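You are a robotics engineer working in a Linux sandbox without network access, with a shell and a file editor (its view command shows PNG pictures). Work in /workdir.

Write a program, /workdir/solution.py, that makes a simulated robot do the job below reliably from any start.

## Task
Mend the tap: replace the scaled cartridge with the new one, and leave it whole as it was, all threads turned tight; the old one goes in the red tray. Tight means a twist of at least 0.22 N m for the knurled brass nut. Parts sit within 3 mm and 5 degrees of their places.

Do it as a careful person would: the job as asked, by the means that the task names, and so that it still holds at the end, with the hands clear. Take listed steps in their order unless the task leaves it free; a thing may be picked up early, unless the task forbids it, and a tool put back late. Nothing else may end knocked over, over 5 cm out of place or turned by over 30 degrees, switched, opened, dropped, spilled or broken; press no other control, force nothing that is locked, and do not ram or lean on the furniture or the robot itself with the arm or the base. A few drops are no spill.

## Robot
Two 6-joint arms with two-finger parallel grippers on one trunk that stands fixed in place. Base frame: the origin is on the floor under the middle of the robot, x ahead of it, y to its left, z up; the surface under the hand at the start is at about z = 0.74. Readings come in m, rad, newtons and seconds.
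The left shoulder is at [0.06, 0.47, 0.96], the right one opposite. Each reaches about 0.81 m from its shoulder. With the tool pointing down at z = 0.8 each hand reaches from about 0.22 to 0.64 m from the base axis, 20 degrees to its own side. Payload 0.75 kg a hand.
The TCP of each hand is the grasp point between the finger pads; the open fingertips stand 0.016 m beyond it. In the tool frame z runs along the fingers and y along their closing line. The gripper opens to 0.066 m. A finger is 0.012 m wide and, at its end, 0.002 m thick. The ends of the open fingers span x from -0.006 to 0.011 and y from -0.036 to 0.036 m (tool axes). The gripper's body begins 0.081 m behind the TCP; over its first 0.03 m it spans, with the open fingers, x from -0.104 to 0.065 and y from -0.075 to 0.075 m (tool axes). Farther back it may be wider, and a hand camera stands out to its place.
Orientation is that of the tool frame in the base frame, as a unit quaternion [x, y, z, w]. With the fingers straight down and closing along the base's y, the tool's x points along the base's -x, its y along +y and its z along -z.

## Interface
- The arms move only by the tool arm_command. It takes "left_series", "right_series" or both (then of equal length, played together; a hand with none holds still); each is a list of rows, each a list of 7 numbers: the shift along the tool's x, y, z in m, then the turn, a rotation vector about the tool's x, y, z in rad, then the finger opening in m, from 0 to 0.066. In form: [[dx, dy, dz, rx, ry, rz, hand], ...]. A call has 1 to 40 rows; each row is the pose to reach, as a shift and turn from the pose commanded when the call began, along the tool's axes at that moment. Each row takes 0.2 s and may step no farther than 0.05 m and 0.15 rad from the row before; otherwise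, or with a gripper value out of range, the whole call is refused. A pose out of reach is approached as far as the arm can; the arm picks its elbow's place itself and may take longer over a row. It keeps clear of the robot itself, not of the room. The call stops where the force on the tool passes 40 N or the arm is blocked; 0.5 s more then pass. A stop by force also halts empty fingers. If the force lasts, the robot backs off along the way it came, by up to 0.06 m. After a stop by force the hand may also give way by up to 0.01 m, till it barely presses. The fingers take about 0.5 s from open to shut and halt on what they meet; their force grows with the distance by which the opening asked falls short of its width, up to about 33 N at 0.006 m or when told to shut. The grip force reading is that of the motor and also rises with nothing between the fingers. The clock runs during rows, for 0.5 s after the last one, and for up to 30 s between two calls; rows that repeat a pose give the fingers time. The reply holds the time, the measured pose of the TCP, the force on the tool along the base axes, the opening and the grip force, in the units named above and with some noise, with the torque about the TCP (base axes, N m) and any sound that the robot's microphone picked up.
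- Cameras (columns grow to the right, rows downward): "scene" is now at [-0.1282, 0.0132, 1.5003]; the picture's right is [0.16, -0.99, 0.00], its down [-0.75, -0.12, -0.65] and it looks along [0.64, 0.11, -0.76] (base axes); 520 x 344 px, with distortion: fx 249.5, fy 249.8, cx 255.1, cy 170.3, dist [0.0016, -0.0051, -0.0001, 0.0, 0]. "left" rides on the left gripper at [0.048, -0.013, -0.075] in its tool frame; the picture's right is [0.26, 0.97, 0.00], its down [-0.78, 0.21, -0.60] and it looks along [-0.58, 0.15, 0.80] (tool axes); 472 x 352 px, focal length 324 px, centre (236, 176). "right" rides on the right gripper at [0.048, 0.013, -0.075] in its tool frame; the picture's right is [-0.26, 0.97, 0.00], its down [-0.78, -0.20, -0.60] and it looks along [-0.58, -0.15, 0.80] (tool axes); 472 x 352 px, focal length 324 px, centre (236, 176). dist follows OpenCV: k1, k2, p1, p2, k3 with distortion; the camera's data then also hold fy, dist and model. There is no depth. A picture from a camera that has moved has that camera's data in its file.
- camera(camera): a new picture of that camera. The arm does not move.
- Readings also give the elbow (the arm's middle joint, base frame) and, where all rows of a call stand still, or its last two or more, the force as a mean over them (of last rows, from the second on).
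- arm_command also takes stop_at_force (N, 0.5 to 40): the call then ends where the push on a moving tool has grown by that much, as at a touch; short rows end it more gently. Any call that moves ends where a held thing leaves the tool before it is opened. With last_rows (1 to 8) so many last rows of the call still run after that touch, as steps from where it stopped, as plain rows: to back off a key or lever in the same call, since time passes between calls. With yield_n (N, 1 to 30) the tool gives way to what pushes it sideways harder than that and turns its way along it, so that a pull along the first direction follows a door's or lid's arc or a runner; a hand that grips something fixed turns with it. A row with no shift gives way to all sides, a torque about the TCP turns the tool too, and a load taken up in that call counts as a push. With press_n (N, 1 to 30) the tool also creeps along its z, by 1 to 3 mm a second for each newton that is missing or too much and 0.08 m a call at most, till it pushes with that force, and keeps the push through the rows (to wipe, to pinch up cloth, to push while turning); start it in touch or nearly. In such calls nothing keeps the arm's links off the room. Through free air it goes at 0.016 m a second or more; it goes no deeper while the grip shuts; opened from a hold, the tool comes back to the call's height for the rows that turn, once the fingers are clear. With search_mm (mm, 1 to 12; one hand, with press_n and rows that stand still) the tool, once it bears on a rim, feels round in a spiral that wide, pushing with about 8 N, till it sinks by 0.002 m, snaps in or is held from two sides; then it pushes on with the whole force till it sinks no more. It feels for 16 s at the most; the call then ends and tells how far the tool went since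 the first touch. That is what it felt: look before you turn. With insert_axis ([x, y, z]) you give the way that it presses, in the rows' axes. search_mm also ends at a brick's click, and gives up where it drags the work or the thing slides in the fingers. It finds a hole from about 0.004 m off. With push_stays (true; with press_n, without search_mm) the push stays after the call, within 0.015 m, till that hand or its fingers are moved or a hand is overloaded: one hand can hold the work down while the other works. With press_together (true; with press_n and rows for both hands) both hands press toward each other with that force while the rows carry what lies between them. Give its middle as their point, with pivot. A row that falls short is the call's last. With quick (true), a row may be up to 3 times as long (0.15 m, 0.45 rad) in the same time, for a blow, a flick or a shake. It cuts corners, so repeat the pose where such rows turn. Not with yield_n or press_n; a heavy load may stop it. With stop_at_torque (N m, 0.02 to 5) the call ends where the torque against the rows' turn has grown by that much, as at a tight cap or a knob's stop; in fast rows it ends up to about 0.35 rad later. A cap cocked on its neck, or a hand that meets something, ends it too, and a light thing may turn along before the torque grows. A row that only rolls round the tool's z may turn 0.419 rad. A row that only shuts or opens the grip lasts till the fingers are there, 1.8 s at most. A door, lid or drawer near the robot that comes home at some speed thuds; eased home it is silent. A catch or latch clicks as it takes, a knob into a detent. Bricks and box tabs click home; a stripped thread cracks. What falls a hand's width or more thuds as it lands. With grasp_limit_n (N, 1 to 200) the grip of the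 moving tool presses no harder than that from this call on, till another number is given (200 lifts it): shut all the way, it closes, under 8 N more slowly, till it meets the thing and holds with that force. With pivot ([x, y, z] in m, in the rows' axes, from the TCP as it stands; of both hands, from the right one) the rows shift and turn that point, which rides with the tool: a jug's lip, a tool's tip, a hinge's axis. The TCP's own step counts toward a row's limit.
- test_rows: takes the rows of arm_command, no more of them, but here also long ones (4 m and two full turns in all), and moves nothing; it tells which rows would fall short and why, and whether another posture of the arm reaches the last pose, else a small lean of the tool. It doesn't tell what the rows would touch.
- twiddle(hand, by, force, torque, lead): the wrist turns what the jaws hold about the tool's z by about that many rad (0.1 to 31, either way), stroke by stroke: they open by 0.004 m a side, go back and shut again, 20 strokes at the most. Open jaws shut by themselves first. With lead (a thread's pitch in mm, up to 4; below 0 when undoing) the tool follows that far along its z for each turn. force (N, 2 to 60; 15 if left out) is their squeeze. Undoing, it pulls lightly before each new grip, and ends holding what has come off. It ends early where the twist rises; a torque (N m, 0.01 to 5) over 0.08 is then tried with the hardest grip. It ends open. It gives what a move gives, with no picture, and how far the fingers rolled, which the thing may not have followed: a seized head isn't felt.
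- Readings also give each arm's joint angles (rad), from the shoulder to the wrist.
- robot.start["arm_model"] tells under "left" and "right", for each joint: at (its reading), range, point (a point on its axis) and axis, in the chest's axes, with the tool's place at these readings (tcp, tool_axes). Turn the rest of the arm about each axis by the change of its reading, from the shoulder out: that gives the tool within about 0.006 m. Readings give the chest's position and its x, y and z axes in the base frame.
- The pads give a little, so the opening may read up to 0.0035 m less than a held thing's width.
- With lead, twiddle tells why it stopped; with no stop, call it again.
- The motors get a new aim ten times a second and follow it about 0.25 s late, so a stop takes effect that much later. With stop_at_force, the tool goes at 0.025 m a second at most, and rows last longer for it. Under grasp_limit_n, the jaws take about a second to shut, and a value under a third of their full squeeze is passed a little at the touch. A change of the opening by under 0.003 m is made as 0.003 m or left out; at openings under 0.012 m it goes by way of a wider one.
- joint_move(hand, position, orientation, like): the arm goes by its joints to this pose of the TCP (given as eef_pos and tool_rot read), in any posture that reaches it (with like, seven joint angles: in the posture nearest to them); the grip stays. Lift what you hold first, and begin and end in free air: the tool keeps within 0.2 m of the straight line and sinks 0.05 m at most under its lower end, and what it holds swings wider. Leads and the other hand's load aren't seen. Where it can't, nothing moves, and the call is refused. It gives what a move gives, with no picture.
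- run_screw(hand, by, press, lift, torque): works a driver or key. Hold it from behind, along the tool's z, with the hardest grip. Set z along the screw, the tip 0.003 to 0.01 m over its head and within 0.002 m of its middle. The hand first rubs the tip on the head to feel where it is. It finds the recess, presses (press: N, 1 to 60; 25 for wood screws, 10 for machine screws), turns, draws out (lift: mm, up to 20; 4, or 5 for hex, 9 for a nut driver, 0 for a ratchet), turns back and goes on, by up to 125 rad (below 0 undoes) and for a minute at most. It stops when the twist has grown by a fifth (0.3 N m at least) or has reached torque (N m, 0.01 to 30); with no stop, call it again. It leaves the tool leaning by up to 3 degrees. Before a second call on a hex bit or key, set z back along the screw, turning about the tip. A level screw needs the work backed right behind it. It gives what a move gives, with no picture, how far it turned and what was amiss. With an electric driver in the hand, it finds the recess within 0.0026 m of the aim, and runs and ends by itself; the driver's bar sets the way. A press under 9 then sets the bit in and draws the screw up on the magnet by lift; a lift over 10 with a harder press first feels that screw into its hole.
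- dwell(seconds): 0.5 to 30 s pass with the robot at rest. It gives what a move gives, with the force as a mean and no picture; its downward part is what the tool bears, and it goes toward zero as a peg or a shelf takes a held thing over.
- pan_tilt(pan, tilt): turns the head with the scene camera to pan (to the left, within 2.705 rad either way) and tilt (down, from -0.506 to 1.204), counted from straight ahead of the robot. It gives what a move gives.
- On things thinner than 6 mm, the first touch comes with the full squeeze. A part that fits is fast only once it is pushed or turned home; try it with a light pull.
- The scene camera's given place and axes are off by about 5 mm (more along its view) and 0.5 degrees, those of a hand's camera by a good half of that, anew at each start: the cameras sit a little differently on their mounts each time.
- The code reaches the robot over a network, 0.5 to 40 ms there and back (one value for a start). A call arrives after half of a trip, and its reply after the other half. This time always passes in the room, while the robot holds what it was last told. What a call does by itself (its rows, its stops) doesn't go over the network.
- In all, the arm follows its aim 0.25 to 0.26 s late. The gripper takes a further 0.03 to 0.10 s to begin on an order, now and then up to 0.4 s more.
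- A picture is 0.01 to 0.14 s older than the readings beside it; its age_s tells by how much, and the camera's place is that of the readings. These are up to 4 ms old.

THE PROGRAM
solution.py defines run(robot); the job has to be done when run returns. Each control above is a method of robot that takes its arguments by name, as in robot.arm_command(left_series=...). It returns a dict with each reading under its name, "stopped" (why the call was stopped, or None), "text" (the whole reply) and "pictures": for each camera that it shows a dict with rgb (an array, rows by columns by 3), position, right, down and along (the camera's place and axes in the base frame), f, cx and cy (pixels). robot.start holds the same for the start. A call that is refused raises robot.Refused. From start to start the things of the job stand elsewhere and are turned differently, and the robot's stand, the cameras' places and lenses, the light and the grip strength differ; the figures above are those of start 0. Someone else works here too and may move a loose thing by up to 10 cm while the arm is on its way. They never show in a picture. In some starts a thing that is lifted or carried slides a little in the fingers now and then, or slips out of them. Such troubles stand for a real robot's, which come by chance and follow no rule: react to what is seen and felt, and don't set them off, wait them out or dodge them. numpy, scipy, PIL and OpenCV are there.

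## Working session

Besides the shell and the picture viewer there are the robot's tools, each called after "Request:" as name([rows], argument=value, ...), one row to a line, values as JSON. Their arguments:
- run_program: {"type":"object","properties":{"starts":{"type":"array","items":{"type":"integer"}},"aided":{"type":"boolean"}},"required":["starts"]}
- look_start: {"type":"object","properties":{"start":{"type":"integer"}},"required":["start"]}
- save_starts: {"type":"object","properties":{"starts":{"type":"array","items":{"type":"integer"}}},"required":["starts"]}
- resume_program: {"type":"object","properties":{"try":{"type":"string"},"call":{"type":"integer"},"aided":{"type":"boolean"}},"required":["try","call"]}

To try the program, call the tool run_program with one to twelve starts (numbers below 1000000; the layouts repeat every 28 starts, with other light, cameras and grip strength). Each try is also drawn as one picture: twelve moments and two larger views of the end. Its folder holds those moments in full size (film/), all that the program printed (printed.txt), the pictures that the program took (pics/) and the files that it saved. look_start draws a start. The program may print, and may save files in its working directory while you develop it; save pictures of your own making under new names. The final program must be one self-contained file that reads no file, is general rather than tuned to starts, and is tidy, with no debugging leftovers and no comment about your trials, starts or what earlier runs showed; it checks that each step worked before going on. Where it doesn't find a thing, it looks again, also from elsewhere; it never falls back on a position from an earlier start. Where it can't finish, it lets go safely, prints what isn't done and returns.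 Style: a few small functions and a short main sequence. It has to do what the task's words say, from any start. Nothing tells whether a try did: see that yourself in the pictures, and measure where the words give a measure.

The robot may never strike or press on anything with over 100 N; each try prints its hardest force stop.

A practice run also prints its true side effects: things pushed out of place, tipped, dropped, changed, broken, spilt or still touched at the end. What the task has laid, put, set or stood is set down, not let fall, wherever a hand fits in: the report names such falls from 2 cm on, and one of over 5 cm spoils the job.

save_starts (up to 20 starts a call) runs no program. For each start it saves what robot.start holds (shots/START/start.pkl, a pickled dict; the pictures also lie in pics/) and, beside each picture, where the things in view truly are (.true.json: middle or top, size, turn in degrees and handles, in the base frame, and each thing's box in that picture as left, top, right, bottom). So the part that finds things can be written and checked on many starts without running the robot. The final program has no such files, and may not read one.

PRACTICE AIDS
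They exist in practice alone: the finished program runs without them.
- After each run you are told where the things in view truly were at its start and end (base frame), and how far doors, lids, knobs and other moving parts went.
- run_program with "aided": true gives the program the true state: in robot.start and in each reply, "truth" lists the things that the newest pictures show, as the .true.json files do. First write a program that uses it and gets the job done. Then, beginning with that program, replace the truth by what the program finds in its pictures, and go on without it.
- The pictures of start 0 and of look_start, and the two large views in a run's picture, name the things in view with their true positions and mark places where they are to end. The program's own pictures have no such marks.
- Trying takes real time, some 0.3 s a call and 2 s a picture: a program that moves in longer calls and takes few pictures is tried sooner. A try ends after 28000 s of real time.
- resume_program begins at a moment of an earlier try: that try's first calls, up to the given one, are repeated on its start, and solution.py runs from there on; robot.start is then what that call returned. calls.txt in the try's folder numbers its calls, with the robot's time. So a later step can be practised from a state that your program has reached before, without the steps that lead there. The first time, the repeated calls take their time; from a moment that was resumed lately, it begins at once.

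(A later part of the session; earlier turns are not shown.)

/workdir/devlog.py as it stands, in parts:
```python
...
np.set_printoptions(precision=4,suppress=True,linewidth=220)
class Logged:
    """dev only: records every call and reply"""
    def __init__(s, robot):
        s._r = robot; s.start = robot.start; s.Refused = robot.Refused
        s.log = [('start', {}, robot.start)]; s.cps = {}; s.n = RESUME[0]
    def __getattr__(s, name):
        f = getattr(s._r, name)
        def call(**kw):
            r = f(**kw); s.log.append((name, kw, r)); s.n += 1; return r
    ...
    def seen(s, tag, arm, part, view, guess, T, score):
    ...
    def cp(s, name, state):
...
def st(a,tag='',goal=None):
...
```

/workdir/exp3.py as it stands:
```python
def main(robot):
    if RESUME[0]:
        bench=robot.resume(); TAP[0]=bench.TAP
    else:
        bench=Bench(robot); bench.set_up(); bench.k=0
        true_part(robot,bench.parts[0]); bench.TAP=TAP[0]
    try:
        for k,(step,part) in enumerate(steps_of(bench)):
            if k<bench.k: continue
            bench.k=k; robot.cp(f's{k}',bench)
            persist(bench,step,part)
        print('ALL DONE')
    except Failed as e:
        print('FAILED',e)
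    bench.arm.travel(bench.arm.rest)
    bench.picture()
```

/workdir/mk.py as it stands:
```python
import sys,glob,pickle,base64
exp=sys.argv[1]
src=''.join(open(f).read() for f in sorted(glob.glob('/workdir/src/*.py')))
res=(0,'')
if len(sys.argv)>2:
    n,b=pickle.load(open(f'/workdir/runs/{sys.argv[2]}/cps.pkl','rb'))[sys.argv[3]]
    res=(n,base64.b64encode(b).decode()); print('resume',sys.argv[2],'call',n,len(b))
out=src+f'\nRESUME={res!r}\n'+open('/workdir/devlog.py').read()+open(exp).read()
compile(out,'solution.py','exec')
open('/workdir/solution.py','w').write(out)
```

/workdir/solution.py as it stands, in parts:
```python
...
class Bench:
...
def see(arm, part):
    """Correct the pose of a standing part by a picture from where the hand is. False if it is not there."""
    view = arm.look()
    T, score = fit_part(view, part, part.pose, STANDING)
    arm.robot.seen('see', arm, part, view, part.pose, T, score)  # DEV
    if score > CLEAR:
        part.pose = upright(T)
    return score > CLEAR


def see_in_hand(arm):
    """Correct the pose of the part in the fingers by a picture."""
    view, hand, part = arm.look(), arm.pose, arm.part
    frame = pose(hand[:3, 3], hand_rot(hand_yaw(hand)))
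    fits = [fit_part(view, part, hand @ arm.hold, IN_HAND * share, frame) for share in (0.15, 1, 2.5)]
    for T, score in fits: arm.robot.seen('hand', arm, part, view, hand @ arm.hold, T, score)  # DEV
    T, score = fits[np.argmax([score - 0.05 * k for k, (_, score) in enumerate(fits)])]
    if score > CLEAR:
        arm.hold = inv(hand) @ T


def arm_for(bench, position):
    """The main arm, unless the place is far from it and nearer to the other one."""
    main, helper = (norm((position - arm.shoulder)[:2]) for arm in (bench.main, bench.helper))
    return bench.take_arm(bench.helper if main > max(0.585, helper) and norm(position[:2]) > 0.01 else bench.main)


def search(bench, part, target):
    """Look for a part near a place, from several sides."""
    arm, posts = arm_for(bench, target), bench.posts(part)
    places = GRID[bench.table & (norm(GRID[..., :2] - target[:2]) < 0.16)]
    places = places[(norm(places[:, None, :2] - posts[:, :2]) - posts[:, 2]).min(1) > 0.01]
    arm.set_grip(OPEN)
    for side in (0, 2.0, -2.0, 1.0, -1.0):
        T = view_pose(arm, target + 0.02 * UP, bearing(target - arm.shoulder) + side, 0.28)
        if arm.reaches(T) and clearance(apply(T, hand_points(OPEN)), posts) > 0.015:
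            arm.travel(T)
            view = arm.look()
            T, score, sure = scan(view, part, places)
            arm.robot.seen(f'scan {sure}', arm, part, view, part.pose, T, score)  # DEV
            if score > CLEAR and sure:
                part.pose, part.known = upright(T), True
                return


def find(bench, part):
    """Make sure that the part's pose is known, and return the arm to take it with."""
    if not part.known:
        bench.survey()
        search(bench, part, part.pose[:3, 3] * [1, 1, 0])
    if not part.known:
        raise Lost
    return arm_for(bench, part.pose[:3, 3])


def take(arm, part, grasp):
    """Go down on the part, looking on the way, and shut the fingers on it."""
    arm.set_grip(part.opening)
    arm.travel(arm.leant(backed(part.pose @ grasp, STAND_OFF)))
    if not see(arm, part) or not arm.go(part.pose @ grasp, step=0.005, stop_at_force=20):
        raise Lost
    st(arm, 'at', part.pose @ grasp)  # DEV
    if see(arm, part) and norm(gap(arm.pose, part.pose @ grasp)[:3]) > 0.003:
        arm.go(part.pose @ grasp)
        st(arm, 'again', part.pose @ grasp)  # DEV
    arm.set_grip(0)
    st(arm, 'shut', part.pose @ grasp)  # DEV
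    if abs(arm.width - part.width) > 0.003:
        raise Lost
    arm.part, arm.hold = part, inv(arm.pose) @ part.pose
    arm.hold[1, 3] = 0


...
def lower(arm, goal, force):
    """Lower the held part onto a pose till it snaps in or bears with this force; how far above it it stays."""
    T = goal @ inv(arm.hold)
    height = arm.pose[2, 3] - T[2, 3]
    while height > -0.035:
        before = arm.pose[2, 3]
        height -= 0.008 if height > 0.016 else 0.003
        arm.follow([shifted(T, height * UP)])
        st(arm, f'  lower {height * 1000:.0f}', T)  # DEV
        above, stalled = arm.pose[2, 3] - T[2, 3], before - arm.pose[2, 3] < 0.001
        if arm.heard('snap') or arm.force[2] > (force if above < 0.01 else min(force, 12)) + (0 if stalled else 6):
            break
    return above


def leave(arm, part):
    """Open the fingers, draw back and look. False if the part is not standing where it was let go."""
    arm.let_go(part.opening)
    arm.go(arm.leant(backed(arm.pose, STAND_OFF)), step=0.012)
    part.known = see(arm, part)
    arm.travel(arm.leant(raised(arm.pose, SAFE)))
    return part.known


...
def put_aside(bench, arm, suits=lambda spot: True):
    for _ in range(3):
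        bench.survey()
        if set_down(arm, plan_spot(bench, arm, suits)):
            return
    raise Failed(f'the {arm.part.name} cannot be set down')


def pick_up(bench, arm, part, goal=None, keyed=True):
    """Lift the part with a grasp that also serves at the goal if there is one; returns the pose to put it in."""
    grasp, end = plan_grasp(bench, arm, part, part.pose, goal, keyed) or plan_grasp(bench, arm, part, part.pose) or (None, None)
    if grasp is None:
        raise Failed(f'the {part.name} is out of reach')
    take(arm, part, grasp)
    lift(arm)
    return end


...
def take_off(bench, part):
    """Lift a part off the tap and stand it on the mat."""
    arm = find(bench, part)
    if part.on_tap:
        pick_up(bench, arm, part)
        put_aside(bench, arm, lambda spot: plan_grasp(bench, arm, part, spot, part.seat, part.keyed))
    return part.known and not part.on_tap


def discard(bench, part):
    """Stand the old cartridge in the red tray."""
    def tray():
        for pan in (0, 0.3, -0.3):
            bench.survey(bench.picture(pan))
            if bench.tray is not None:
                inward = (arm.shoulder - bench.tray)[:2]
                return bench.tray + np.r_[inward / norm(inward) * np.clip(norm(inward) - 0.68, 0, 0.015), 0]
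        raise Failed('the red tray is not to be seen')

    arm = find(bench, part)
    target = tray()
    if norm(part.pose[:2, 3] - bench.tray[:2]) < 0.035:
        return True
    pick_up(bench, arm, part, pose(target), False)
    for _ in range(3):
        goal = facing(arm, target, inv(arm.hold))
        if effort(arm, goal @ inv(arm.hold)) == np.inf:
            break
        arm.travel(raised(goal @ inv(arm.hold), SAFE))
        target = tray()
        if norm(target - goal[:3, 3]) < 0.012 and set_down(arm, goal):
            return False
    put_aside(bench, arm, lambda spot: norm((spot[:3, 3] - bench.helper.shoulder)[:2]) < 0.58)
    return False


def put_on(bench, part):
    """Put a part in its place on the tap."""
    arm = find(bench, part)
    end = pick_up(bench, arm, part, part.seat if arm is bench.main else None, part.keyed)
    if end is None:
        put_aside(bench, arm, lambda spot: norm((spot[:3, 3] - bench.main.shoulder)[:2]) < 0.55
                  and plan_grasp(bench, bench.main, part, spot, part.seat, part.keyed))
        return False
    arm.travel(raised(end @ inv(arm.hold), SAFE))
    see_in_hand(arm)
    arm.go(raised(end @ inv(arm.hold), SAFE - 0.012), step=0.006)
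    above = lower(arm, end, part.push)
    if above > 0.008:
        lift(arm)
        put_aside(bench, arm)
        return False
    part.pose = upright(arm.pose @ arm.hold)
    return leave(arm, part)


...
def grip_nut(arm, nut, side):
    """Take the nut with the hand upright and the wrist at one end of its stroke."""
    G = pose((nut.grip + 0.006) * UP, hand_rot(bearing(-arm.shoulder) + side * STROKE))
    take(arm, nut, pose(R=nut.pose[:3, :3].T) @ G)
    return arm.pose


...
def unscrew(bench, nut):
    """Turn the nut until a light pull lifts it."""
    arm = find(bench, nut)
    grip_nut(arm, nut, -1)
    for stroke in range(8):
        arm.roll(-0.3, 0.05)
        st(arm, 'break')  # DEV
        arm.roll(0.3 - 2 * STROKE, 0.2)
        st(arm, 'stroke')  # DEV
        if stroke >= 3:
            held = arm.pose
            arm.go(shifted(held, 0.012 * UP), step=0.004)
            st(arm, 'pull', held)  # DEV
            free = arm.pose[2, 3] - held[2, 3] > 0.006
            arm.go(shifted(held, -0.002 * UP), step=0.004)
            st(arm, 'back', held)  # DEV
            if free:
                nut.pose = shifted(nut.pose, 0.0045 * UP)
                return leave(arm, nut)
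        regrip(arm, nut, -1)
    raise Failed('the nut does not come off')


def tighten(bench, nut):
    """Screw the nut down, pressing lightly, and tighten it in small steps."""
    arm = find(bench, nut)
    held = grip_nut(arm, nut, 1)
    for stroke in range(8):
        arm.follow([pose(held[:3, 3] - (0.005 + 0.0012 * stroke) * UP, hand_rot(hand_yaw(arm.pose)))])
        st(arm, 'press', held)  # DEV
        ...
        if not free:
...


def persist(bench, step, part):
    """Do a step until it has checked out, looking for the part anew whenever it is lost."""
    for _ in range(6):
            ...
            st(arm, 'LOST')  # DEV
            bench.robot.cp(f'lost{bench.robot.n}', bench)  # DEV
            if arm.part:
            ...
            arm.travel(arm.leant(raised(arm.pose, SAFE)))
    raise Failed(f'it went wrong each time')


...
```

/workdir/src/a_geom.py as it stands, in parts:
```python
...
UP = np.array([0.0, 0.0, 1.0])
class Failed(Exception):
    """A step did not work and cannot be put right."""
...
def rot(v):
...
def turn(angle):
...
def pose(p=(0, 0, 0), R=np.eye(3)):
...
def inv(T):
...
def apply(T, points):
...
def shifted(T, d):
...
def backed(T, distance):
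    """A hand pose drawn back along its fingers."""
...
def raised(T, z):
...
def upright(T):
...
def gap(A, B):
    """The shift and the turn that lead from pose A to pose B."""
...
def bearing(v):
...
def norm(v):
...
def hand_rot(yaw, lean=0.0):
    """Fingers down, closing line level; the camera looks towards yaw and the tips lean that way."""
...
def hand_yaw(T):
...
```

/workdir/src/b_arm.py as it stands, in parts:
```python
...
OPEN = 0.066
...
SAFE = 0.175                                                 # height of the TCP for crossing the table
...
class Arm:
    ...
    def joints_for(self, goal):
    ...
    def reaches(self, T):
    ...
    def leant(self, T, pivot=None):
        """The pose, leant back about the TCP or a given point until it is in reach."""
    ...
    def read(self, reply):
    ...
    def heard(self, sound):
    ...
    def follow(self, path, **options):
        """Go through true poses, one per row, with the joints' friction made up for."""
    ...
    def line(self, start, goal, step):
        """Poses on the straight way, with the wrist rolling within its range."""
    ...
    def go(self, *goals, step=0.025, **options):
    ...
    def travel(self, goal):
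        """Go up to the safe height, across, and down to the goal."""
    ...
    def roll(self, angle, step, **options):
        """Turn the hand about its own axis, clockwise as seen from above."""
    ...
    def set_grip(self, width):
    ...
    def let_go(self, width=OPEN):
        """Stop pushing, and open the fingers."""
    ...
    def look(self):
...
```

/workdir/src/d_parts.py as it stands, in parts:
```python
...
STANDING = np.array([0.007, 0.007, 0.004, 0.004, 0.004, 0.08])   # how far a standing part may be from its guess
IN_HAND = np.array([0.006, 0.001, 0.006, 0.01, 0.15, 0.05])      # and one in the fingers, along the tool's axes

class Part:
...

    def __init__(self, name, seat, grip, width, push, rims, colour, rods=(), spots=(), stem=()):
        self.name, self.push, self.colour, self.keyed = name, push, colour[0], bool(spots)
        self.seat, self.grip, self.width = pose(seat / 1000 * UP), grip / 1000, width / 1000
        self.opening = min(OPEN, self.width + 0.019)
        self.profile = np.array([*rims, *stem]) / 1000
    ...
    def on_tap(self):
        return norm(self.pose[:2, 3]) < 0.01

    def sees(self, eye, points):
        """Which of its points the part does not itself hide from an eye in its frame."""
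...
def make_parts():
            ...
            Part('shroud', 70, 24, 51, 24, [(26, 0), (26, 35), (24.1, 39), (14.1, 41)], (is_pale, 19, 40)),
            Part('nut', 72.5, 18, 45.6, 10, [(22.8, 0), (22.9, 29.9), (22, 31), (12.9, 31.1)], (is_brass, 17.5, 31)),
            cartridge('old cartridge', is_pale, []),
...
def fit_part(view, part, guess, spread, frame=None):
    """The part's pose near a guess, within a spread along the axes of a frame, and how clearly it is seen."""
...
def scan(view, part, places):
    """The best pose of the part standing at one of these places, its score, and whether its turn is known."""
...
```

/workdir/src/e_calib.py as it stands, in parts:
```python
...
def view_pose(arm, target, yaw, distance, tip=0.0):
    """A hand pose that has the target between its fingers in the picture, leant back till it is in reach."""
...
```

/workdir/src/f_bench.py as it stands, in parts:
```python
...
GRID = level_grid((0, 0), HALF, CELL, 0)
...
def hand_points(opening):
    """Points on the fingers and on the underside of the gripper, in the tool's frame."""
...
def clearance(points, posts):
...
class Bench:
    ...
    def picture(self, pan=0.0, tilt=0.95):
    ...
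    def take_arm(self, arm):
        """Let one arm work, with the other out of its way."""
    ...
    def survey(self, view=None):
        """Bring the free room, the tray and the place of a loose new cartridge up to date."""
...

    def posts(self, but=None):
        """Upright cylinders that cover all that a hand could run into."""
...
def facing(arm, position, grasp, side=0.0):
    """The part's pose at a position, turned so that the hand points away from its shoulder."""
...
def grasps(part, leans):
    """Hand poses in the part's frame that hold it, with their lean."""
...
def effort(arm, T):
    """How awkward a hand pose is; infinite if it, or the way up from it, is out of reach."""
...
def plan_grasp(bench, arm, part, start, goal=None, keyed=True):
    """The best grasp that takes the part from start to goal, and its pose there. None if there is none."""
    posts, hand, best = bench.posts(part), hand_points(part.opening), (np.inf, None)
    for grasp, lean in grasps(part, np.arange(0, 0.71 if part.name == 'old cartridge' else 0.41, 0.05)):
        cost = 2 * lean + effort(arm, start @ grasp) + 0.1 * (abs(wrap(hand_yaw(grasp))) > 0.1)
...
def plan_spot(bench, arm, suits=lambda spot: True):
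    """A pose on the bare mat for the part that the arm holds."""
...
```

```bash
cd /workdir; grep -h 'heard' runs/024_start{0,3,5}/printed.txt | awk '{print $1,$2,$3,$(NF-1),$NF}' | tr '\n' ';'; cat > src/g_skills.py <<'E'
# ---------------------------------------------------------------- finding, taking and placing a part

STAND_OFF = 0.045                                          # the hand looks at a part from this far back
CLEAR = 0.48                                               # score of a part that is clearly seen
TRIM = np.repeat([0.012, 0.06], 3)


def see(arm, part):
    """Correct the pose of a standing part by a picture from where the hand is. False if it is not there."""
    view = arm.look()
    fits = [fit_part(view, part, part.pose, spread) for spread in (STANDING, TILTED)]
    T, score = fits[int(fits[1][1] > fits[0][1] + 0.04)]
    arm.robot.seen('see', arm, part, view, part.pose, T, score)  # DEV
    if score > CLEAR:
        part.pose = T
    return score > CLEAR


def see_in_hand(arm):
    """Correct the pose of the part in the fingers by a picture."""
    view, hand, part = arm.look(), arm.pose, arm.part
    frame = pose(hand[:3, 3], hand_rot(hand_yaw(hand)))
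    fits = [fit_part(view, part, hand @ arm.hold, IN_HAND * share, frame) for share in (0.15, 1, 2.5)]
    T, score = fits[np.argmax([score - 0.05 * k for k, (_, score) in enumerate(fits)])]
    arm.robot.seen(f'hand {[round(float(f[1]), 2) for f in fits]}', arm, part, view, hand @ arm.hold, T, score)  # DEV
    if score > 0.8 * CLEAR:
        arm.hold = inv(hand) @ T


def arm_for(bench, position):
    """The main arm, unless the place is far from it and nearer to the other one."""
    main, helper = (norm((position - arm.shoulder)[:2]) for arm in (bench.main, bench.helper))
    return bench.take_arm(bench.helper if main > max(0.585, helper) and norm(position[:2]) > 0.03 else bench.main)


def search(bench, part, target):
    """Look for a part near a place and on the tap, from several sides."""
    arm, posts = arm_for(bench, target), bench.posts(part)
    places = GRID[bench.table & (norm(GRID[..., :2] - target[:2]) < 0.16)]
    places = places[(norm(places[:, None, :2] - posts[:, :2]) - posts[:, 2]).min(1) > 0.01]
    places = np.r_[places, part.seat[:3, 3] + np.outer(np.arange(0, 0.03, 0.003), UP)]
    arm.set_grip(OPEN)
    for side in (0, 2.0, -2.0, 1.0, -1.0):
        T = view_pose(arm, target + 0.02 * UP, bearing(target - arm.shoulder) + side, 0.28)
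        if arm.reaches(T) and clearance(apply(T, hand_points(OPEN)), posts) > 0.015:
            arm.travel(T)
            view = arm.look()
            T, score, sure = scan(view, part, places)
            arm.robot.seen(f'scan {sure}', arm, part, view, part.pose, T, score)  # DEV
            if score > CLEAR and sure:
                part.pose, part.known = upright(T), True
                return


def find(bench, part):
    """Make sure that the part's pose is known, and return the arm to take it with."""
    if not part.known:
        bench.survey()
        search(bench, part, part.pose[:3, 3] * [1, 1, 0])
    if not part.known:
        raise Lost
    return arm_for(bench, part.pose[:3, 3])


def slide(arm, T, heights):
    """Step the hand through heights above pose T, trimming the aim so that no load pushes it off that line.

    After each step it yields the height asked for and the height reached.
    """
    trim = np.zeros(6)
    for height in heights:
        arm.follow([pose(T[:3, 3] + height * UP + trim[:3], rot(trim[3:]) @ T[:3, :3])])
        error = gap(arm.pose, T)
        trim = np.clip(trim + 0.5 * error * [1, 1, 0, 1, 1, 1], -TRIM, TRIM)
        st(arm, f'  slide {height * 1000:.0f} trim{(trim[:2] * 1000).round(1)}', T)  # DEV
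        yield height, -error[2]


def settle(arm, T):
    for _ in slide(arm, T, [0] * 4):
        if norm(gap(arm.pose, T)[:2]) < 0.0008:
            break


def shut_on(arm, part):
    arm.set_grip(0)
    st(arm, 'shut')  # DEV
    if abs(arm.width - part.width) > 0.003:
        raise Lost
    arm.part, arm.hold = part, inv(arm.pose) @ part.pose
    arm.hold[1, 3] = 0


def take(arm, part, grasp):
    """Go down on the part, looking on the way, and shut the fingers on it."""
    def target():
        if not see(arm, part):
            raise Lost
        return part.gripped() @ grasp

    arm.set_grip(part.opening)
    arm.travel(arm.leant(backed(part.gripped() @ grasp, STAND_OFF)))
    T = target()
    arm.go(arm.leant(shifted(T, 0.022 * UP)), step=0.008)
    if any(reached > asked + 0.009 for asked, reached in slide(arm, T, (0.014, 0.006, 0))):
        raise Lost
    T = target()
    if norm(gap(arm.pose, T)[:3] * [1, 1, 0.4]) > 0.0012:
        settle(arm, T)
    shut_on(arm, part)
    return T


def lift(arm):
    """Draw the part straight up, in small steps till it is free."""
    start = arm.pose
    for asked, reached in slide(arm, start, np.arange(0.004, 0.08, 0.004)):
        if reached > 0.026 or (asked > 0.012 and reached > asked - 0.004 and start[2, 3] < 0.08):
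            break
    arm.go(raised(start, SAFE), step=0.008)


def lower(arm, goal, force):
    """Lower the held part onto a pose till it snaps in or bears with this force; how far above it it stays."""
    T = goal @ inv(arm.hold)
    before = arm.pose[2, 3] - T[2, 3]
    heights = np.r_[np.arange(before - 0.008, 0.016, -0.008), np.arange(min(before - 0.003, 0.013), -0.035, -0.003)]
    for _, reached in slide(arm, T, heights):
        if arm.heard('snap') or arm.force[2] > force + 6 * (before - reached > 0.001):
            break
        before = reached
    return reached


def wiggle(arm, goal, radius):
    """Circle the hand with a light push, so that a part that is caught on a rim drops in."""
    T = goal @ inv(arm.hold)
    middle = shifted(T, (arm.pose[2, 3] - T[2, 3] - 0.004) * UP)
    arm.follow([shifted(middle, turn(k * np.pi / 6) @ [radius, 0, 0]) for k in range(14)] + [middle])
    st(arm, 'wiggle', T)  # DEV


def leave(arm, part):
    """Open the fingers, draw back and look. False if the part is not standing where it was let go."""
    arm.let_go(part.opening)
    arm.go(arm.leant(backed(arm.pose, STAND_OFF)), step=0.012)
    part.known = see(arm, part)
    arm.travel(arm.leant(raised(arm.pose, SAFE)))
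    return part.known


def set_down(arm, goal):
    """Stand the held part on the table or in the tray. False if it is still held."""
    part = arm.part
    arm.travel(raised(goal @ inv(arm.hold), SAFE))
    see_in_hand(arm)
    if not arm.reaches(goal @ inv(arm.hold)):
        return False
    arm.go(shifted(goal @ inv(arm.hold), 0.022 * UP), step=0.015)
    if lower(arm, goal, 8) > 0.009:
        lift(arm)
        return False
    part.pose = upright(arm.pose @ arm.hold)
    leave(arm, part)
    return True


def put_aside(bench, arm, suits=lambda spot: True):
    for _ in range(3):
        bench.survey()
        if set_down(arm, plan_spot(bench, arm, suits)):
            return
    raise Failed(f'the {arm.part.name} cannot be set down')


def pick_up(bench, arm, part, goal=None, keyed=True):
    """Lift the part with a grasp that also serves at the goal if there is one; returns the pose to put it in."""
    plan = plan_grasp(bench, arm, part, part.gripped(), goal, keyed) or plan_grasp(bench, arm, part, part.gripped())
    if plan is None:
        raise Failed(f'the {part.name} is out of reach')
    take(arm, part, plan[0])
    lift(arm)
    return plan[1]


# ---------------------------------------------------------------- the steps of the job

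def take_off(bench, part):
    """Lift a part off the tap and stand it on the mat."""
    arm = find(bench, part)
    if part.on_tap:
        pick_up(bench, arm, part)
        put_aside(bench, arm, lambda spot: plan_grasp(bench, arm, part, spot, part.seat, part.keyed))
    return part.known and not part.on_tap


def in_tray(bench, part):
    bench.find_tray()
    return part.known and norm(part.pose[:2, 3] - bench.tray[:2]) < 0.03


def discard(bench, part):
    """Stand the old cartridge in the red tray."""
    def target():
        bench.find_tray()
        inward = (arm.shoulder - bench.tray)[:2]
        return bench.tray + np.r_[inward / norm(inward) * np.clip(norm(inward) - 0.68, 0, 0.012), 0]

    arm = find(bench, part)
    if in_tray(bench, part):
        return True
    pick_up(bench, arm, part, pose(target()), False)
    for _ in range(3):
        goal = facing(arm, target(), inv(arm.hold))
        if effort(arm, goal @ inv(arm.hold)) < np.inf:
            arm.travel(raised(goal @ inv(arm.hold), SAFE))
            if norm(target() - goal[:3, 3]) < 0.012 and set_down(arm, goal):
                return in_tray(bench, part)
    put_aside(bench, arm, lambda spot: plan_grasp(bench, arm_near(spot), part, spot, pose(target()), False))
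    return False


def put_on(bench, part):
    """Put a part in its place on the tap."""
    arm = find(bench, part)
    end = pick_up(bench, arm, part, shifted(part.seat, part.travel * UP) if arm is bench.main else None, part.keyed)
    if end is None:
        put_aside(bench, arm, lambda spot: norm((spot[:3, 3] - bench.main.shoulder)[:2]) < 0.55
                  and plan_grasp(bench, bench.main, part, spot, part.seat, part.keyed))
        return False
    arm.travel(raised(end @ inv(arm.hold), SAFE))
    see_in_hand(arm)
    if effort(arm, end @ inv(arm.hold)) == np.inf:
        put_aside(bench, arm)
        return False
    arm.go(raised(end @ inv(arm.hold), SAFE - 0.012), step=0.006)
    for radius in (0.003, 0.005):
        if lower(arm, end, 10) < 0.0025:
            break
        wiggle(arm, end, radius)
    above = 0 if arm.heard('snap') else lower(arm, end, part.push)
    if above > 0.005:
        lift(arm)
        put_aside(bench, arm)
        return False
    part.pose = end
    return leave(arm, part) and seated(part, part.travel)


def seated(part, height=0.0):
    return part.pose[2, 2] > np.cos(0.06) and norm(part.pose[:3, 3] - part.seat[:3, 3] - height * UP) < 0.003


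STROKE = 2.6                                               # the wrist rolls this far to either side


def grip_nut(arm, nut, side):
    """Take the nut with the hand upright and the wrist at one end of its stroke."""
    nut.pose = pose(nut.pose[2, 3] * UP)
    return take(arm, nut, pose((nut.grip + 0.006) * UP, hand_rot(bearing(-arm.shoulder) + side * STROKE)))


def grip_again(arm, nut, T):
    arm.part = None
    arm.set_grip(nut.opening)
    arm.roll(arm.joints_for(T)[5] - arm.aim[5], 0.3)
    settle(arm, T)
    shut_on(arm, nut)


def unscrew(bench, nut):
    """Turn the nut until a light pull lifts it."""
    arm = find(bench, nut)
    T = grip_nut(arm, nut, -1)
    for stroke in range(8):
        arm.roll(-0.3, 0.05)
        st(arm, 'break')  # DEV
        arm.roll(0.3 - 2 * STROKE, 0.2)
        st(arm, 'stroke')  # DEV
        if stroke >= 3:
            held = arm.pose
            arm.go(shifted(held, 0.012 * UP), step=0.004)
            st(arm, 'pull', held)  # DEV
            free = arm.pose[2, 3] - held[2, 3] > 0.006
            arm.go(shifted(held, -0.002 * UP), step=0.004)
            st(arm, 'back', held)  # DEV
            if free:
                nut.pose = shifted(nut.seat, nut.travel * UP)
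                return leave(arm, nut)
        grip_again(arm, nut, T)
    raise Failed('the nut does not come off')


def tighten(bench, nut):
    """Screw the nut down, pressing lightly, and tighten it in small steps."""
    arm = find(bench, nut)
    T = grip_nut(arm, nut, 1)
    for stroke in range(8):
        arm.follow([shifted(T, -0.005 * UP)])
        st(arm, 'press', T)  # DEV
        free = arm.roll(2 * STROKE, 0.1 if stroke < 2 else 0.06, stop_at_torque=0.22)
        st(arm, 'stroke', T)  # DEV
        if not free:
            break
        grip_again(arm, nut, shifted(T, -0.001 * min(stroke + 1, 4) * UP))
    for _ in range(20):
        arm.roll(0.012, 0.1)
        st(arm, 'tight', T)  # DEV
        if arm.torque[2] > 0.42:
            break
    twist = arm.torque[2]
    arm.part = None
    arm.set_grip(nut.opening)
    nut.pose = nut.seat
    return leave(arm, nut) and seated(nut) and twist > 0.3


def persist(bench, step, part):
    """Do a step until it has checked out, looking for the part anew whenever it is lost."""
    for _ in range(5):
        print('STEP', step.__name__, part.name)  # DEV
        try:
            if step(bench, part):
                return
        except Lost:
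            arm = bench.arm
            st(arm, 'LOST')  # DEV
            bench.robot.cp(f'lost{bench.robot.n}', bench)  # DEV
            if arm.part:
                part.pose = upright(arm.pose @ arm.hold)
            part.known = False
            arm.let_go(part.opening)
            arm.travel(arm.leant(raised(arm.pose, SAFE)))
    raise Failed('it went wrong each time')


def steps_of(bench):
    lever, shroud, nut, old, new = bench.parts
    return [(take_off, lever), (take_off, shroud), (unscrew, nut), (take_off, nut), (discard, old),
            (put_on, new), (put_on, nut), (tighten, nut), (put_on, shroud), (put_on, lever)]
E
cat > ed.py <<'E'
import os; os.chdir('/workdir')
def sub(f,a,b,n=1):
    f=f if os.path.exists(f) else 'src/'+[g for g in os.listdir('src') if g.startswith(f)][0]
    s=open(f).read(); assert a in s,(f,a); open(f,'w').write(s.replace(a,b) if n==0 else s.replace(a,b,n))
E
python3 - <<'E'
from ed import sub
sub('d_','IN_HAND =','TILTED = np.array([0.005, 0.005, 0.004, 0.12, 0.12, 0.08])\nIN_HAND =')
sub('d_','''    def sees(self, eye, points):''','''    def gripped(self):
        """Its pose once the fingers have set it upright."""
        return upright(self.pose @ pose(self.grip * UP)) @ pose(-self.grip * UP)

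    def sees(self, eye, points):''')
sub('d_','rods=(), spots=(), stem=()):','rods=(), spots=(), stem=(), travel=0):')
sub('d_','        self.opening =','        self.travel = travel / 1000\n        self.opening =')
sub('d_','(is_brass, 17.5, 31)),','(is_brass, 17.5, 31), travel=4.5),')
sub('d_','return norm(self.pose[:2, 3]) < 0.01','return norm(self.pose[:2, 3]) < 0.015')
sub('f_','''    def posts(self, but=None):''','''    def find_tray(self):
        for pan in (0, 0.3, -0.3):
            self.survey(self.picture(pan))
            if self.tray is not None:
                return
        raise Failed('the red tray is not to be seen')

    def arm_for(self, position):
        """The main arm, unless the place is far from it and nearer to the other one."""
        main, helper = (norm((position - arm.shoulder)[:2]) for arm in (self.main, self.helper))
        return self.helper if main > max(0.585, helper) and norm(position[:2]) > 0.03 else self.main

    def posts(self, but=None):''')
sub('f_','''    for grasp, lean in grasps(part, np.arange(0, 0.71 if part.name == 'old cartridge' else 0.41, 0.05)):''','''    most = 0.41 if part.name != 'old cartridge' else 0.71 if start[2, 3] < 0.03 else 0.11 if goal is not None else 0.31
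    for grasp, lean in grasps(part, np.arange(0, most, 0.05)):''')
s=open('src/g_skills.py').read()
a=s.index('def arm_for(bench'); b=s.index('def search(')
s=s[:a]+s[b:]
s=s.replace('arm, posts = arm_for(bench, target), bench.posts(part)','arm, posts = bench.take_arm(bench.arm_for(target)), bench.posts(part)').replace('return arm_for(bench, part.pose[:3, 3])','return bench.take_arm(bench.arm_for(part.pose[:3, 3]))')
s=s.replace('''    put_aside(bench, arm, lambda spot: plan_grasp(bench, arm_near(spot), part, spot, pose(target()), False))''','''    goal = pose(target())
    put_aside(bench, arm, lambda spot: plan_grasp(bench, bench.arm_for(spot[:3, 3]), part, spot, goal, False))''')
s=s.replace('''    pick_up(bench, arm, part, pose(target()), False)
    for _ in range(3):
        goal = facing(arm, target(), inv(arm.hold))
        if effort(arm, goal @ inv(arm.hold)) < np.inf:
            arm.travel(raised(goal @ inv(arm.hold), SAFE))
            if norm(target() - goal[:3, 3]) < 0.012 and set_down(arm, goal):
                return in_tray(bench, part)''','''    pick_up(bench, arm, part, pose(target()), False)
    for _ in range(3):
        goal = facing(arm, target(), inv(arm.hold))
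        if effort(arm, goal @ inv(arm.hold)) < np.inf:
            arm.travel(raised(goal @ inv(arm.hold), SAFE))
            bench.find_tray()
            if norm(target() - goal[:3, 3]) < 0.012 and set_down(arm, goal):
                return in_tray(bench, part)''').replace('''    def target():
        bench.find_tray()
''','''    def target():
''')
open('src/g_skills.py','w').write(s)
sub('devlog.py','class Logged:','''_out=open('log.txt','w'); _print=print
def print(*a):
    _print(*a,file=_out,flush=True)
    if str(a[0]).startswith(('FAILED','ALL','Not','LOST','SUM')): _print(' '.join(map(str,a))[:150])
class Logged:''')
sub('exp3.py',"    bench.picture()","    bench.picture()\n    print('SUM',[l.split(None,1)[1].strip() for l in open('log.txt') if l.startswith('STEP')].__len__(),'steps',sum('wiggle' in l for l in open('log.txt')),'wiggles')")
E
python3 mk.py exp3.py
```

```text
lift t55.4 p[ heard: pop;lift t95.5 p[ heard: pop;lower -7 t513.9 heard: snap;lower -19 t558.5 heard: snap;lift t52.6 p[ heard: pop;lift t91.5 p[ heard: pop;lower -6 t530.5 heard: snap;lower -14 t572.3 heard: snap;lift t53.4 p[ heard: pop;lift t86.8 p[ heard: pop;lower -6 t709.3 heard: snap;lower -9 t746.0 heard: snap;
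```

Request:
run_program(starts=[1,2,4,6,7,8], aided=true)

```text
start 1: the program ran to its end; ended at 647 s after 446 calls; force stops 0; side effects: none; picture: runs/025_start1/film.png
truly, at the start (base frame, m): new cartridge middle [0.313, -0.123, 0.774], turned -94.0 degrees; chrome shroud middle [0.412, -0.02, 0.831], turned -90.0 degrees; tap lever middle [0.378, -0.02, 0.866], turned -90.0 degrees; red tray top [0.324, 0.133, 0.744], turned -67.0 degrees; red tray middle [0.324, 0.133, 0.752], turned -67.0 degrees; leaflet middle [0.653, -0.033, 0.873], turned -96.0 degrees; valve head middle [0.417, 0.42, 0.767], turned -90.0 degrees; valve head middle [0.337, 0.46, 0.767], turned -90.0 degrees; thermometer middle [0.507, 0.43, 0.76], turned -90.0 degrees
truly, at the end (base frame, m): chrome shroud middle [0.412, -0.02, 0.831], turned -90.0 degrees; tap lever middle [0.378, -0.02, 0.866], turned -90.0 degrees; scaled cartridge middle [0.319, 0.134, 0.778], turned -21.0 degrees; red tray top [0.324, 0.133, 0.744], turned -67.0 degrees; valve head middle [0.337, 0.46, 0.767], turned -90.0 degrees; valve head middle [0.417, 0.42, 0.767], turned -90.0 degrees; valve head middle [0.417, 0.5, 0.767], turned -90.0 degrees; air vent middle [0.507, 0.5, 0.783], turned -90.0 degrees; thermometer middle [0.507, 0.43, 0.76], turned -90.0 degrees; drilled block middle [0.507, 0.465, 0.751], turned -90.0 degrees; red tray middle [0.324, 0.133, 0.752], turned -67.0 degrees
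ALL DONE
SUM 11 steps 0 wiggles

start 2: the program ran to its end; ended at 766 s after 518 calls; force stops 0; side effects: none; picture: runs/025_start2/film.png
truly, at the start (base frame, m): new cartridge middle [0.409, -0.223, 0.774], turned -29.0 degrees; chrome shroud middle [0.383, -0.129, 0.831], turned -135.0 degrees; tap lever middle [0.359, -0.105, 0.866], turned -135.0 degrees; red tray top [0.48, 0.034, 0.744], turned -120.0 degrees; leaflet middle [0.533, -0.314, 0.873], turned -136.0 degrees; red tray middle [0.48, 0.034, 0.752], turned -120.0 degrees
truly, at the end (base frame, m): chrome shroud middle [0.383, -0.129, 0.831], turned -136.0 degrees; tap lever middle [0.359, -0.105, 0.866], turned -134.0 degrees; scaled cartridge middle [0.475, 0.032, 0.778], turned -130.0 degrees; red tray top [0.48, 0.034, 0.744], turned -120.0 degrees; leaflet middle [0.533, -0.314, 0.873], turned -136.0 degrees
LOST t439.3 p[ -60.3 -119.1   81.8] tilt[ 0.1 -0.1] yaw-137.5 F[-1.2  3.2  0.4] M[-0.23 -0.13  0.03] w0.0 ff20.5 stopped in row 6 (right hand): the he
ALL DONE
SUM 13 steps 1 wiggles

start 4: the program ran to its end; ended at 781 s after 531 calls; force stops 0; side effects: none; picture: runs/025_start4/film.png
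truly, at the start (base frame, m): new cartridge middle [0.367, -0.047, 0.774], turned 16.0 degrees; chrome shroud middle [0.512, 0.08, 0.831], turned -90.0 degrees; tap lever middle [0.478, 0.08, 0.866], turned -90.0 degrees; red tray top [0.463, 0.261, 0.744], turned -66.0 degrees; red tray middle [0.463, 0.261, 0.752], turned -66.0 degrees; valve head middle [0.517, 0.52, 0.767], turned -90.0 degrees; valve head middle [0.437, 0.56, 0.767], turned -90.0 degrees; leaflet middle [0.727, 0.194, 0.873], turned -93.0 degrees
truly, at the end (base frame, m): chrome shroud middle [0.512, 0.08, 0.831], turned -90.0 degrees; tap lever middle [0.478, 0.079, 0.866], turned -89.0 degrees; scaled cartridge middle [0.457, 0.257, 0.778], turned -118.0 degrees; red tray top [0.463, 0.261, 0.744], turned -66.0 degrees; valve head middle [0.437, 0.56, 0.767], turned -90.0 degrees; valve head middle [0.517, 0.52, 0.767], turned -90.0 degrees; red tray middle [0.463, 0.261, 0.752], turned -66.0 degrees; valve head middle [0.517, 0.6, 0.767], turned -90.0 degrees
LOST t348.4 p[-141.6 -124.5  111.5] tilt[0.1 0.2] yaw108.0 F[1.6 3.4 4.5] M[-0.24  0.11  0.02] w27.1 ff0.0
ALL DONE
SUM 13 steps 0 wiggles

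start 6: the program ran to its end; ended at 647 s after 455 calls; force stops 0; side effects: none; picture: runs/025_start6/film.png
truly, at the start (base frame, m): new cartridge middle [0.429, -0.136, 0.774], turned -18.0 degrees; chrome shroud middle [0.362, -0.02, 0.831], turned -90.0 degrees; tap lever middle [0.328, -0.02, 0.866], turned -90.0 degrees; red tray top [0.356, 0.161, 0.744], turned -104.0 degrees; red tray middle [0.356, 0.161, 0.752], turned -104.0 degrees; leaflet middle [0.592, 0.046, 0.873], turned -90.0 degrees; valve head middle [0.367, 0.42, 0.767], turned -90.0 degrees; thermometer middle [0.457, 0.43, 0.76], turned -90.0 degrees; valve head middle [0.287, 0.46, 0.767], turned -90.0 degrees; drilled block middle [0.457, 0.465, 0.751], turned -90.0 degrees; valve head middle [0.367, 0.5, 0.767], turned -90.0 degrees
truly, at the end (base frame, m): chrome shroud middle [0.362, -0.02, 0.831], turned -90.0 degrees; tap lever middle [0.328, -0.02, 0.866], turned -90.0 degrees; scaled cartridge middle [0.352, 0.152, 0.778], turned -26.0 degrees; red tray top [0.356, 0.161, 0.744], turned -104.0 degrees; valve head middle [0.287, 0.46, 0.767], turned -90.0 degrees; valve head middle [0.367, 0.42, 0.767], turned -90.0 degrees; valve head middle [0.367, 0.5, 0.767], turned -90.0 degrees; air vent middle [0.457, 0.5, 0.783], turned -90.0 degrees; thermometer middle [0.457, 0.43, 0.76], turned -90.0 degrees; drilled block middle [0.457, 0.465, 0.751], turned -90.0 degrees; red tray middle [0.356, 0.161, 0.752], turned -104.0 degrees
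ALL DONE
SUM 11 steps 0 wiggles

start 7: the program ran to its end; ended at 664 s after 460 calls; force stops 0; side effects: none; picture: runs/025_start7/film.png
truly, at the start (base frame, m): new cartridge middle [0.284, -0.097, 0.774], turned 42.0 degrees; chrome shroud middle [0.412, -0.07, 0.831], turned -90.0 degrees; tap lever middle [0.378, -0.07, 0.866], turned -90.0 degrees; red tray top [0.335, 0.156, 0.744], turned -81.0 degrees; red tray middle [0.335, 0.156, 0.752], turned -81.0 degrees; leaflet middle [0.63, -0.138, 0.873], turned -84.0 degrees; valve head middle [0.417, 0.37, 0.767], turned -90.0 degrees; valve head middle [0.337, 0.41, 0.767], turned -90.0 degrees; thermometer middle [0.507, 0.38, 0.76], turned -90.0 degrees; valve head middle [0.417, 0.45, 0.767], turned -90.0 degrees
truly, at the end (base frame, m): chrome shroud middle [0.412, -0.07, 0.831], turned -90.0 degrees; tap lever middle [0.378, -0.07, 0.866], turned -91.0 degrees; scaled cartridge middle [0.334, 0.154, 0.778], turned -24.0 degrees; red tray top [0.335, 0.156, 0.744], turned -81.0 degrees; valve head middle [0.337, 0.41, 0.767], turned -90.0 degrees; valve head middle [0.417, 0.45, 0.767], turned -90.0 degrees; valve head middle [0.417, 0.37, 0.767], turned -90.0 degrees; air vent middle [0.507, 0.45, 0.783], turned -90.0 degrees; thermometer middle [0.507, 0.38, 0.76], turned -90.0 degrees; drilled block middle [0.507, 0.415, 0.751], turned -90.0 degrees; red tray middle [0.335, 0.156, 0.752], turned -81.0 degrees
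ALL DONE
SUM 11 steps 0 wiggles

start 8: the program ran to its end; ended at 363 s after 246 calls; force stops 0; side effects: monobloc cartridge is still touched; picture: runs/025_start8/film.png
truly, at the start (base frame, m): new cartridge middle [0.335, -0.129, 0.774], turned 60.0 degrees; chrome shroud middle [0.462, 0.08, 0.831], turned -90.0 degrees; tap lever middle [0.428, 0.08, 0.866], turned -90.0 degrees; red tray top [0.395, 0.3, 0.744], turned -115.0 degrees; red tray middle [0.395, 0.3, 0.752], turned -115.0 degrees; leaflet middle [0.657, 0.027, 0.873], turned -95.0 degrees
truly, at the end (base frame, m): new cartridge middle [0.261, -0.44, 1.026], turned -90.0 degrees; knurled brass nut middle [0.326, 0.019, 0.756], turned -115.0 degrees; chrome shroud middle [0.328, 0.175, 0.761], turned 148.0 degrees; tap lever middle [0.58, 0.367, 0.752], turned 136.0 degrees; scaled cartridge middle [0.389, 0.301, 0.778], turned -118.0 degrees; red tray top [0.395, 0.3, 0.744], turned -115.0 degrees; valve head middle [0.387, 0.56, 0.767], turned -90.0 degrees; valve head middle [0.467, 0.52, 0.767], turned -90.0 degrees; red tray middle [0.395, 0.3, 0.752], turned -115.0 degrees; valve head middle [0.467, 0.6, 0.767], turned -90.0 degrees; thermometer middle [0.557, 0.53, 0.76], turned -90.0 degrees; air vent middle [0.557, 0.6, 0.783], turned -90.0 degrees
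truly, parts that move: element tester range dial turns from 0 (shut) to 150 (open) degrees: 0 at the start, 0 to 0 on the way, 0 at the end
FAILED there is no room on the table for the new cartridge
SUM 6 steps 0 wiggles
```

```bash
cd /workdir; grep -B9 -A12 '^LOST' runs/025_start2/log.txt | cut -c1-200; grep -h 'STEP\|wiggle' runs/025_start2/log.txt | cut -c1-60 | tr '\n' ';'; echo; tail -22 runs/025_start8/log.txt | cut -c1-170 | grep -v slide
```

```text
  slide 6 trim[ 0.4 -2. ] t429.8 p[ -60.4 -117.6   32.4] tilt[-0.   0.5] yaw-137.6 F[-0.3  3.1  3.7] M[-0.3  -0.04 -0.06] w64.9 ff0.1 err[-0.4  1.9  7.5] [ 0.5  0.  -0.2]
  slide 0 trim[ 0.3 -2.2] t430.7 p[ -59.8 -119.2   26.2] tilt[-0.2 -0.1] yaw-137.4 F[-0.7  1.7  3.8] M[-0.21  0.   -0.02] w64.9 ff0.1 err[0.2 0.4 1.3] [-0.1  0.2 -0. ]
   SEEN see nut 0.93 p[ -60.6 -119.7   -0. ] yaw-137.4 tilt[0.2 0.1] moved[-0.6 -0.1 -1. ] TRUTHERR[-1.9  1.2 -0.5] -108 truetilt 0 call 304
  slide 0 trim[-0.2  0.1] t432.1 p[ -60.2 -119.9   24.3] tilt[ 0.2 -0.2] yaw-137.5 F[ 0.1 -3.   4.2] M[-0.18  0.01 -0.01] w64.9 ff0.1 err[ 0.3 -0.3  0.3] [-0.2 -0.2 -0.1]
shut t433.4 p[ -60.3 -119.5   24.2] tilt[ 0.1 -0.1] yaw-137.5 F[ 0.3 -3.9  8. ] M[-0.06 -0.25  0.02] w45.6 ff33.0
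  slide 4 trim[-0.2  0.9] t434.3 p[ -59.9 -121.3   26.2] tilt[ 0.4 -0.6] yaw-137.7 F[-0.7  3.7 -9.2] M[ 0.3  -0.    0.04] w45.6 ff32.8 err[ 0.3 -1.9  2. ] [-0.5 -0.2 -0.1]
  slide 8 trim[-0.1  0.9] t435.3 p[ -60.5 -119.4   30.7] tilt[-0.1 -0.2] yaw-137.7 F[-0.8 -0.2 -8.8] M[ 0.07 -0.    0.04] w45.6 ff32.5 err[-0.2  0.   6.5] [-0.1  0.2 -0.1]
  slide 12 trim[-0.2  0.5] t436.2 p[ -60.1 -118.6   35.2] tilt[0.4 0.1] yaw-137.2 F[-1.3  8.  -8.4] M[ 0.28  0.07 -0.06] w45.6 ff32.5 err[ 0.2  0.9 11. ] [ 0.2 -0.2  0.3]
  slide 16 trim[-0.1 -0. ] t437.1 p[ -60.5 -118.5   39.6] tilt[0.2 0.2] yaw-137.5 F[-2.   8.3 -8.4] M[ 0.3  -0.    0.09] w45.6 ff32.3 err[-0.2  1.  15.4] [ 0.3 -0.   0.1]
LOST t439.3 p[ -60.3 -119.1   81.8] tilt[ 0.1 -0.1] yaw-137.5 F[-1.2  3.2  0.4] M[-0.23 -0.13  0.03] w0.0 ff20.5 stopped in row 6 (right hand): the held thing left the tool; the commanded pose is now 
CP lost311 311
STEP put_on nut
   SEEN scan True nut 0.93 p[ -54.8 -120.4    4.5] yaw0.1 tilt[ 0.  -0.1] moved[  5.8  -0.9 -53. ] TRUTHERR[-2.4 -3.   4. ] 25 truetilt 0 call 320
   SEEN see nut 0.94 p[ -55.9 -116.4    1.1] yaw0.1 tilt[0.1 0. ] moved[-1.2  4.  -3.4] TRUTHERR[-3.6  1.   0.6] 25 truetilt 0 call 323
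  slide 14 trim[ 0.3 -0.5] t463.0 p[ -56.5 -115.3   39.8] tilt[0.  0.2] yaw0.3 F[-0.8 -1.   4.8] M[-0.28 -0.07  0.04] w64.9 ff0.1 err[-0.6  1.1 14.7] [ 0.2 -0.   0.1]
  slide 6 trim[ 0.7 -1.6] t463.9 p[ -56.8 -114.3   32.3] tilt[0.  0.3] yaw0.3 F[-0.7  3.   4.4] M[-0.27 -0.08  0.01] w64.9 ff0.1 err[-0.8  2.1  7.2] [ 0.3 -0.   0.2]
  slide 0 trim[ 0.9 -1.9] t464.8 p[ -56.3 -115.6   26.2] tilt[-0.   0.4] yaw0.3 F[-1.8  3.   5.1] M[-0.28 -0.08  0.  ] w64.9 ff0.2 err[-0.4  0.7  1.1] [0.4 0.  0.2]
   SEEN see nut 0.93 p[ -56.1 -116.1    0.3] yaw0.1 tilt[0.2 0.1] moved[-0.2  0.2 -0.8] TRUTHERR[-3.8  1.3 -0.2] 25 truetilt 0 call 328
shut t466.5 p[ -55.9 -115.8   26. ] tilt[-0.3  0.3] yaw0.0 F[-0.7 -2.5  5.9] M[-0.01 -0.05  0.  ] w45.6 ff33.3
  slide 4 trim[-0.2  0.9] t467.4 p[ -55.5 -117.5   27.7] tilt[-0.2 -0.2] yaw0.1 F[-1.1  4.2 -8.9] M[ 0.23  0.05 -0.01] w45.6 ff33.0 err[ 0.4 -1.7  1.7] [-0.5 -0.1  0.1]
  slide 8 trim[-0.3  0.9] t468.4 p[ -55.8 -115.9   32.3] tilt[-0.2 -0.2] yaw-0.1 F[ 0.5 -1.8 -9. ] M[0.33 0.04 0.05] w45.6 ff33.2 err[ 0.2 -0.1  6.3] [-0.4 -0.1 -0.1]
  slide 12 trim[-0.1 -0.3] t469.3 p[ -56.3 -113.3   36.7] tilt[-0.4  0.9] yaw-0.1 F[-2.  12.2 -7.6] M[-0.29 -0.02  0.03] w45.6 ff32.7 err[-0.4  2.5 10.7] [ 0.7  0.2 -0.1]
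STEP take_off lever;STEP take_off shroud;STEP unscrew nut;STEP take_off nut;STEP discard old cartridge;STEP discard old cartridge;STEP put_on new cartridge;STEP put_on nut;STEP put_on nut;STEP put_on nut;wiggle t536.1 p[ -0.5   0.5 104. ] tilt[-0.5  4.1] yaw89.8 F;STEP tighten nut;STEP put_on shroud;STEP put_on lever;SUM 13 steps 1 wiggles;
   SEEN see old cartridge 0.74 p[-70.4 220.4   2.1] yaw-25.8 tilt[ 0.3 -0.3] moved[-0.3  0.3 -0.7] TRUTHERR[ 1.3  0.1 -1.9] 2 truetilt 0 call 208
CP s5 211
STEP put_on new cartridge
calib right 4 80.25 0.11822064315634881 [ 0.01  0.05 -0.55  1.42  1.41  0.41] [-0.001  -0.0008  0.0018] [0.4528 0.085  0.7479]
   SEEN scan False new cartridge 0.78 p[-127.1 -206.2   -1.6] yaw137.0 tilt[-0.  -0.2] moved[12.2  2.8 -1.6] TRUTHERR[ 1.2  2.  -1.6] -13 truetilt 0 call 224
   SEEN scan True new cartridge 0.86 p[-125.2 -207.6   -1.4] yaw149.5 tilt[ 0.1 -0.3] moved[14.1  1.5 -1.4] TRUTHERR[ 3.1  0.7 -1.4] -0 truetilt 0 call 226
   SEEN see new cartridge 0.85 p[-125.1 -206.4   -1. ] yaw149.5 tilt[ 0.2 -0.5] moved[0.2 1.2 0.4] TRUTHERR[ 3.2  1.9 -1. ] -1 truetilt 0 call 229
   SEEN see new cartridge 0.84 p[-125.2 -205.7   -2.4] yaw149.8 tilt[ 0.3 -0.5] moved[-0.2  0.7 -1.4] TRUTHERR[ 3.1  2.6 -2.4] -0 truetilt 0 call 234
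shut t345.8 p[-125.4 -205.6   64.2] tilt[-0.1 -0.1] yaw150.1 F[-7.9 -8.9  1.5] M[ 0.18 -0.05 -0.04] w7.8 ff32.8
FAILED there is no room on the table for the new cartridge
SUM 6 steps 0 wiggles
```

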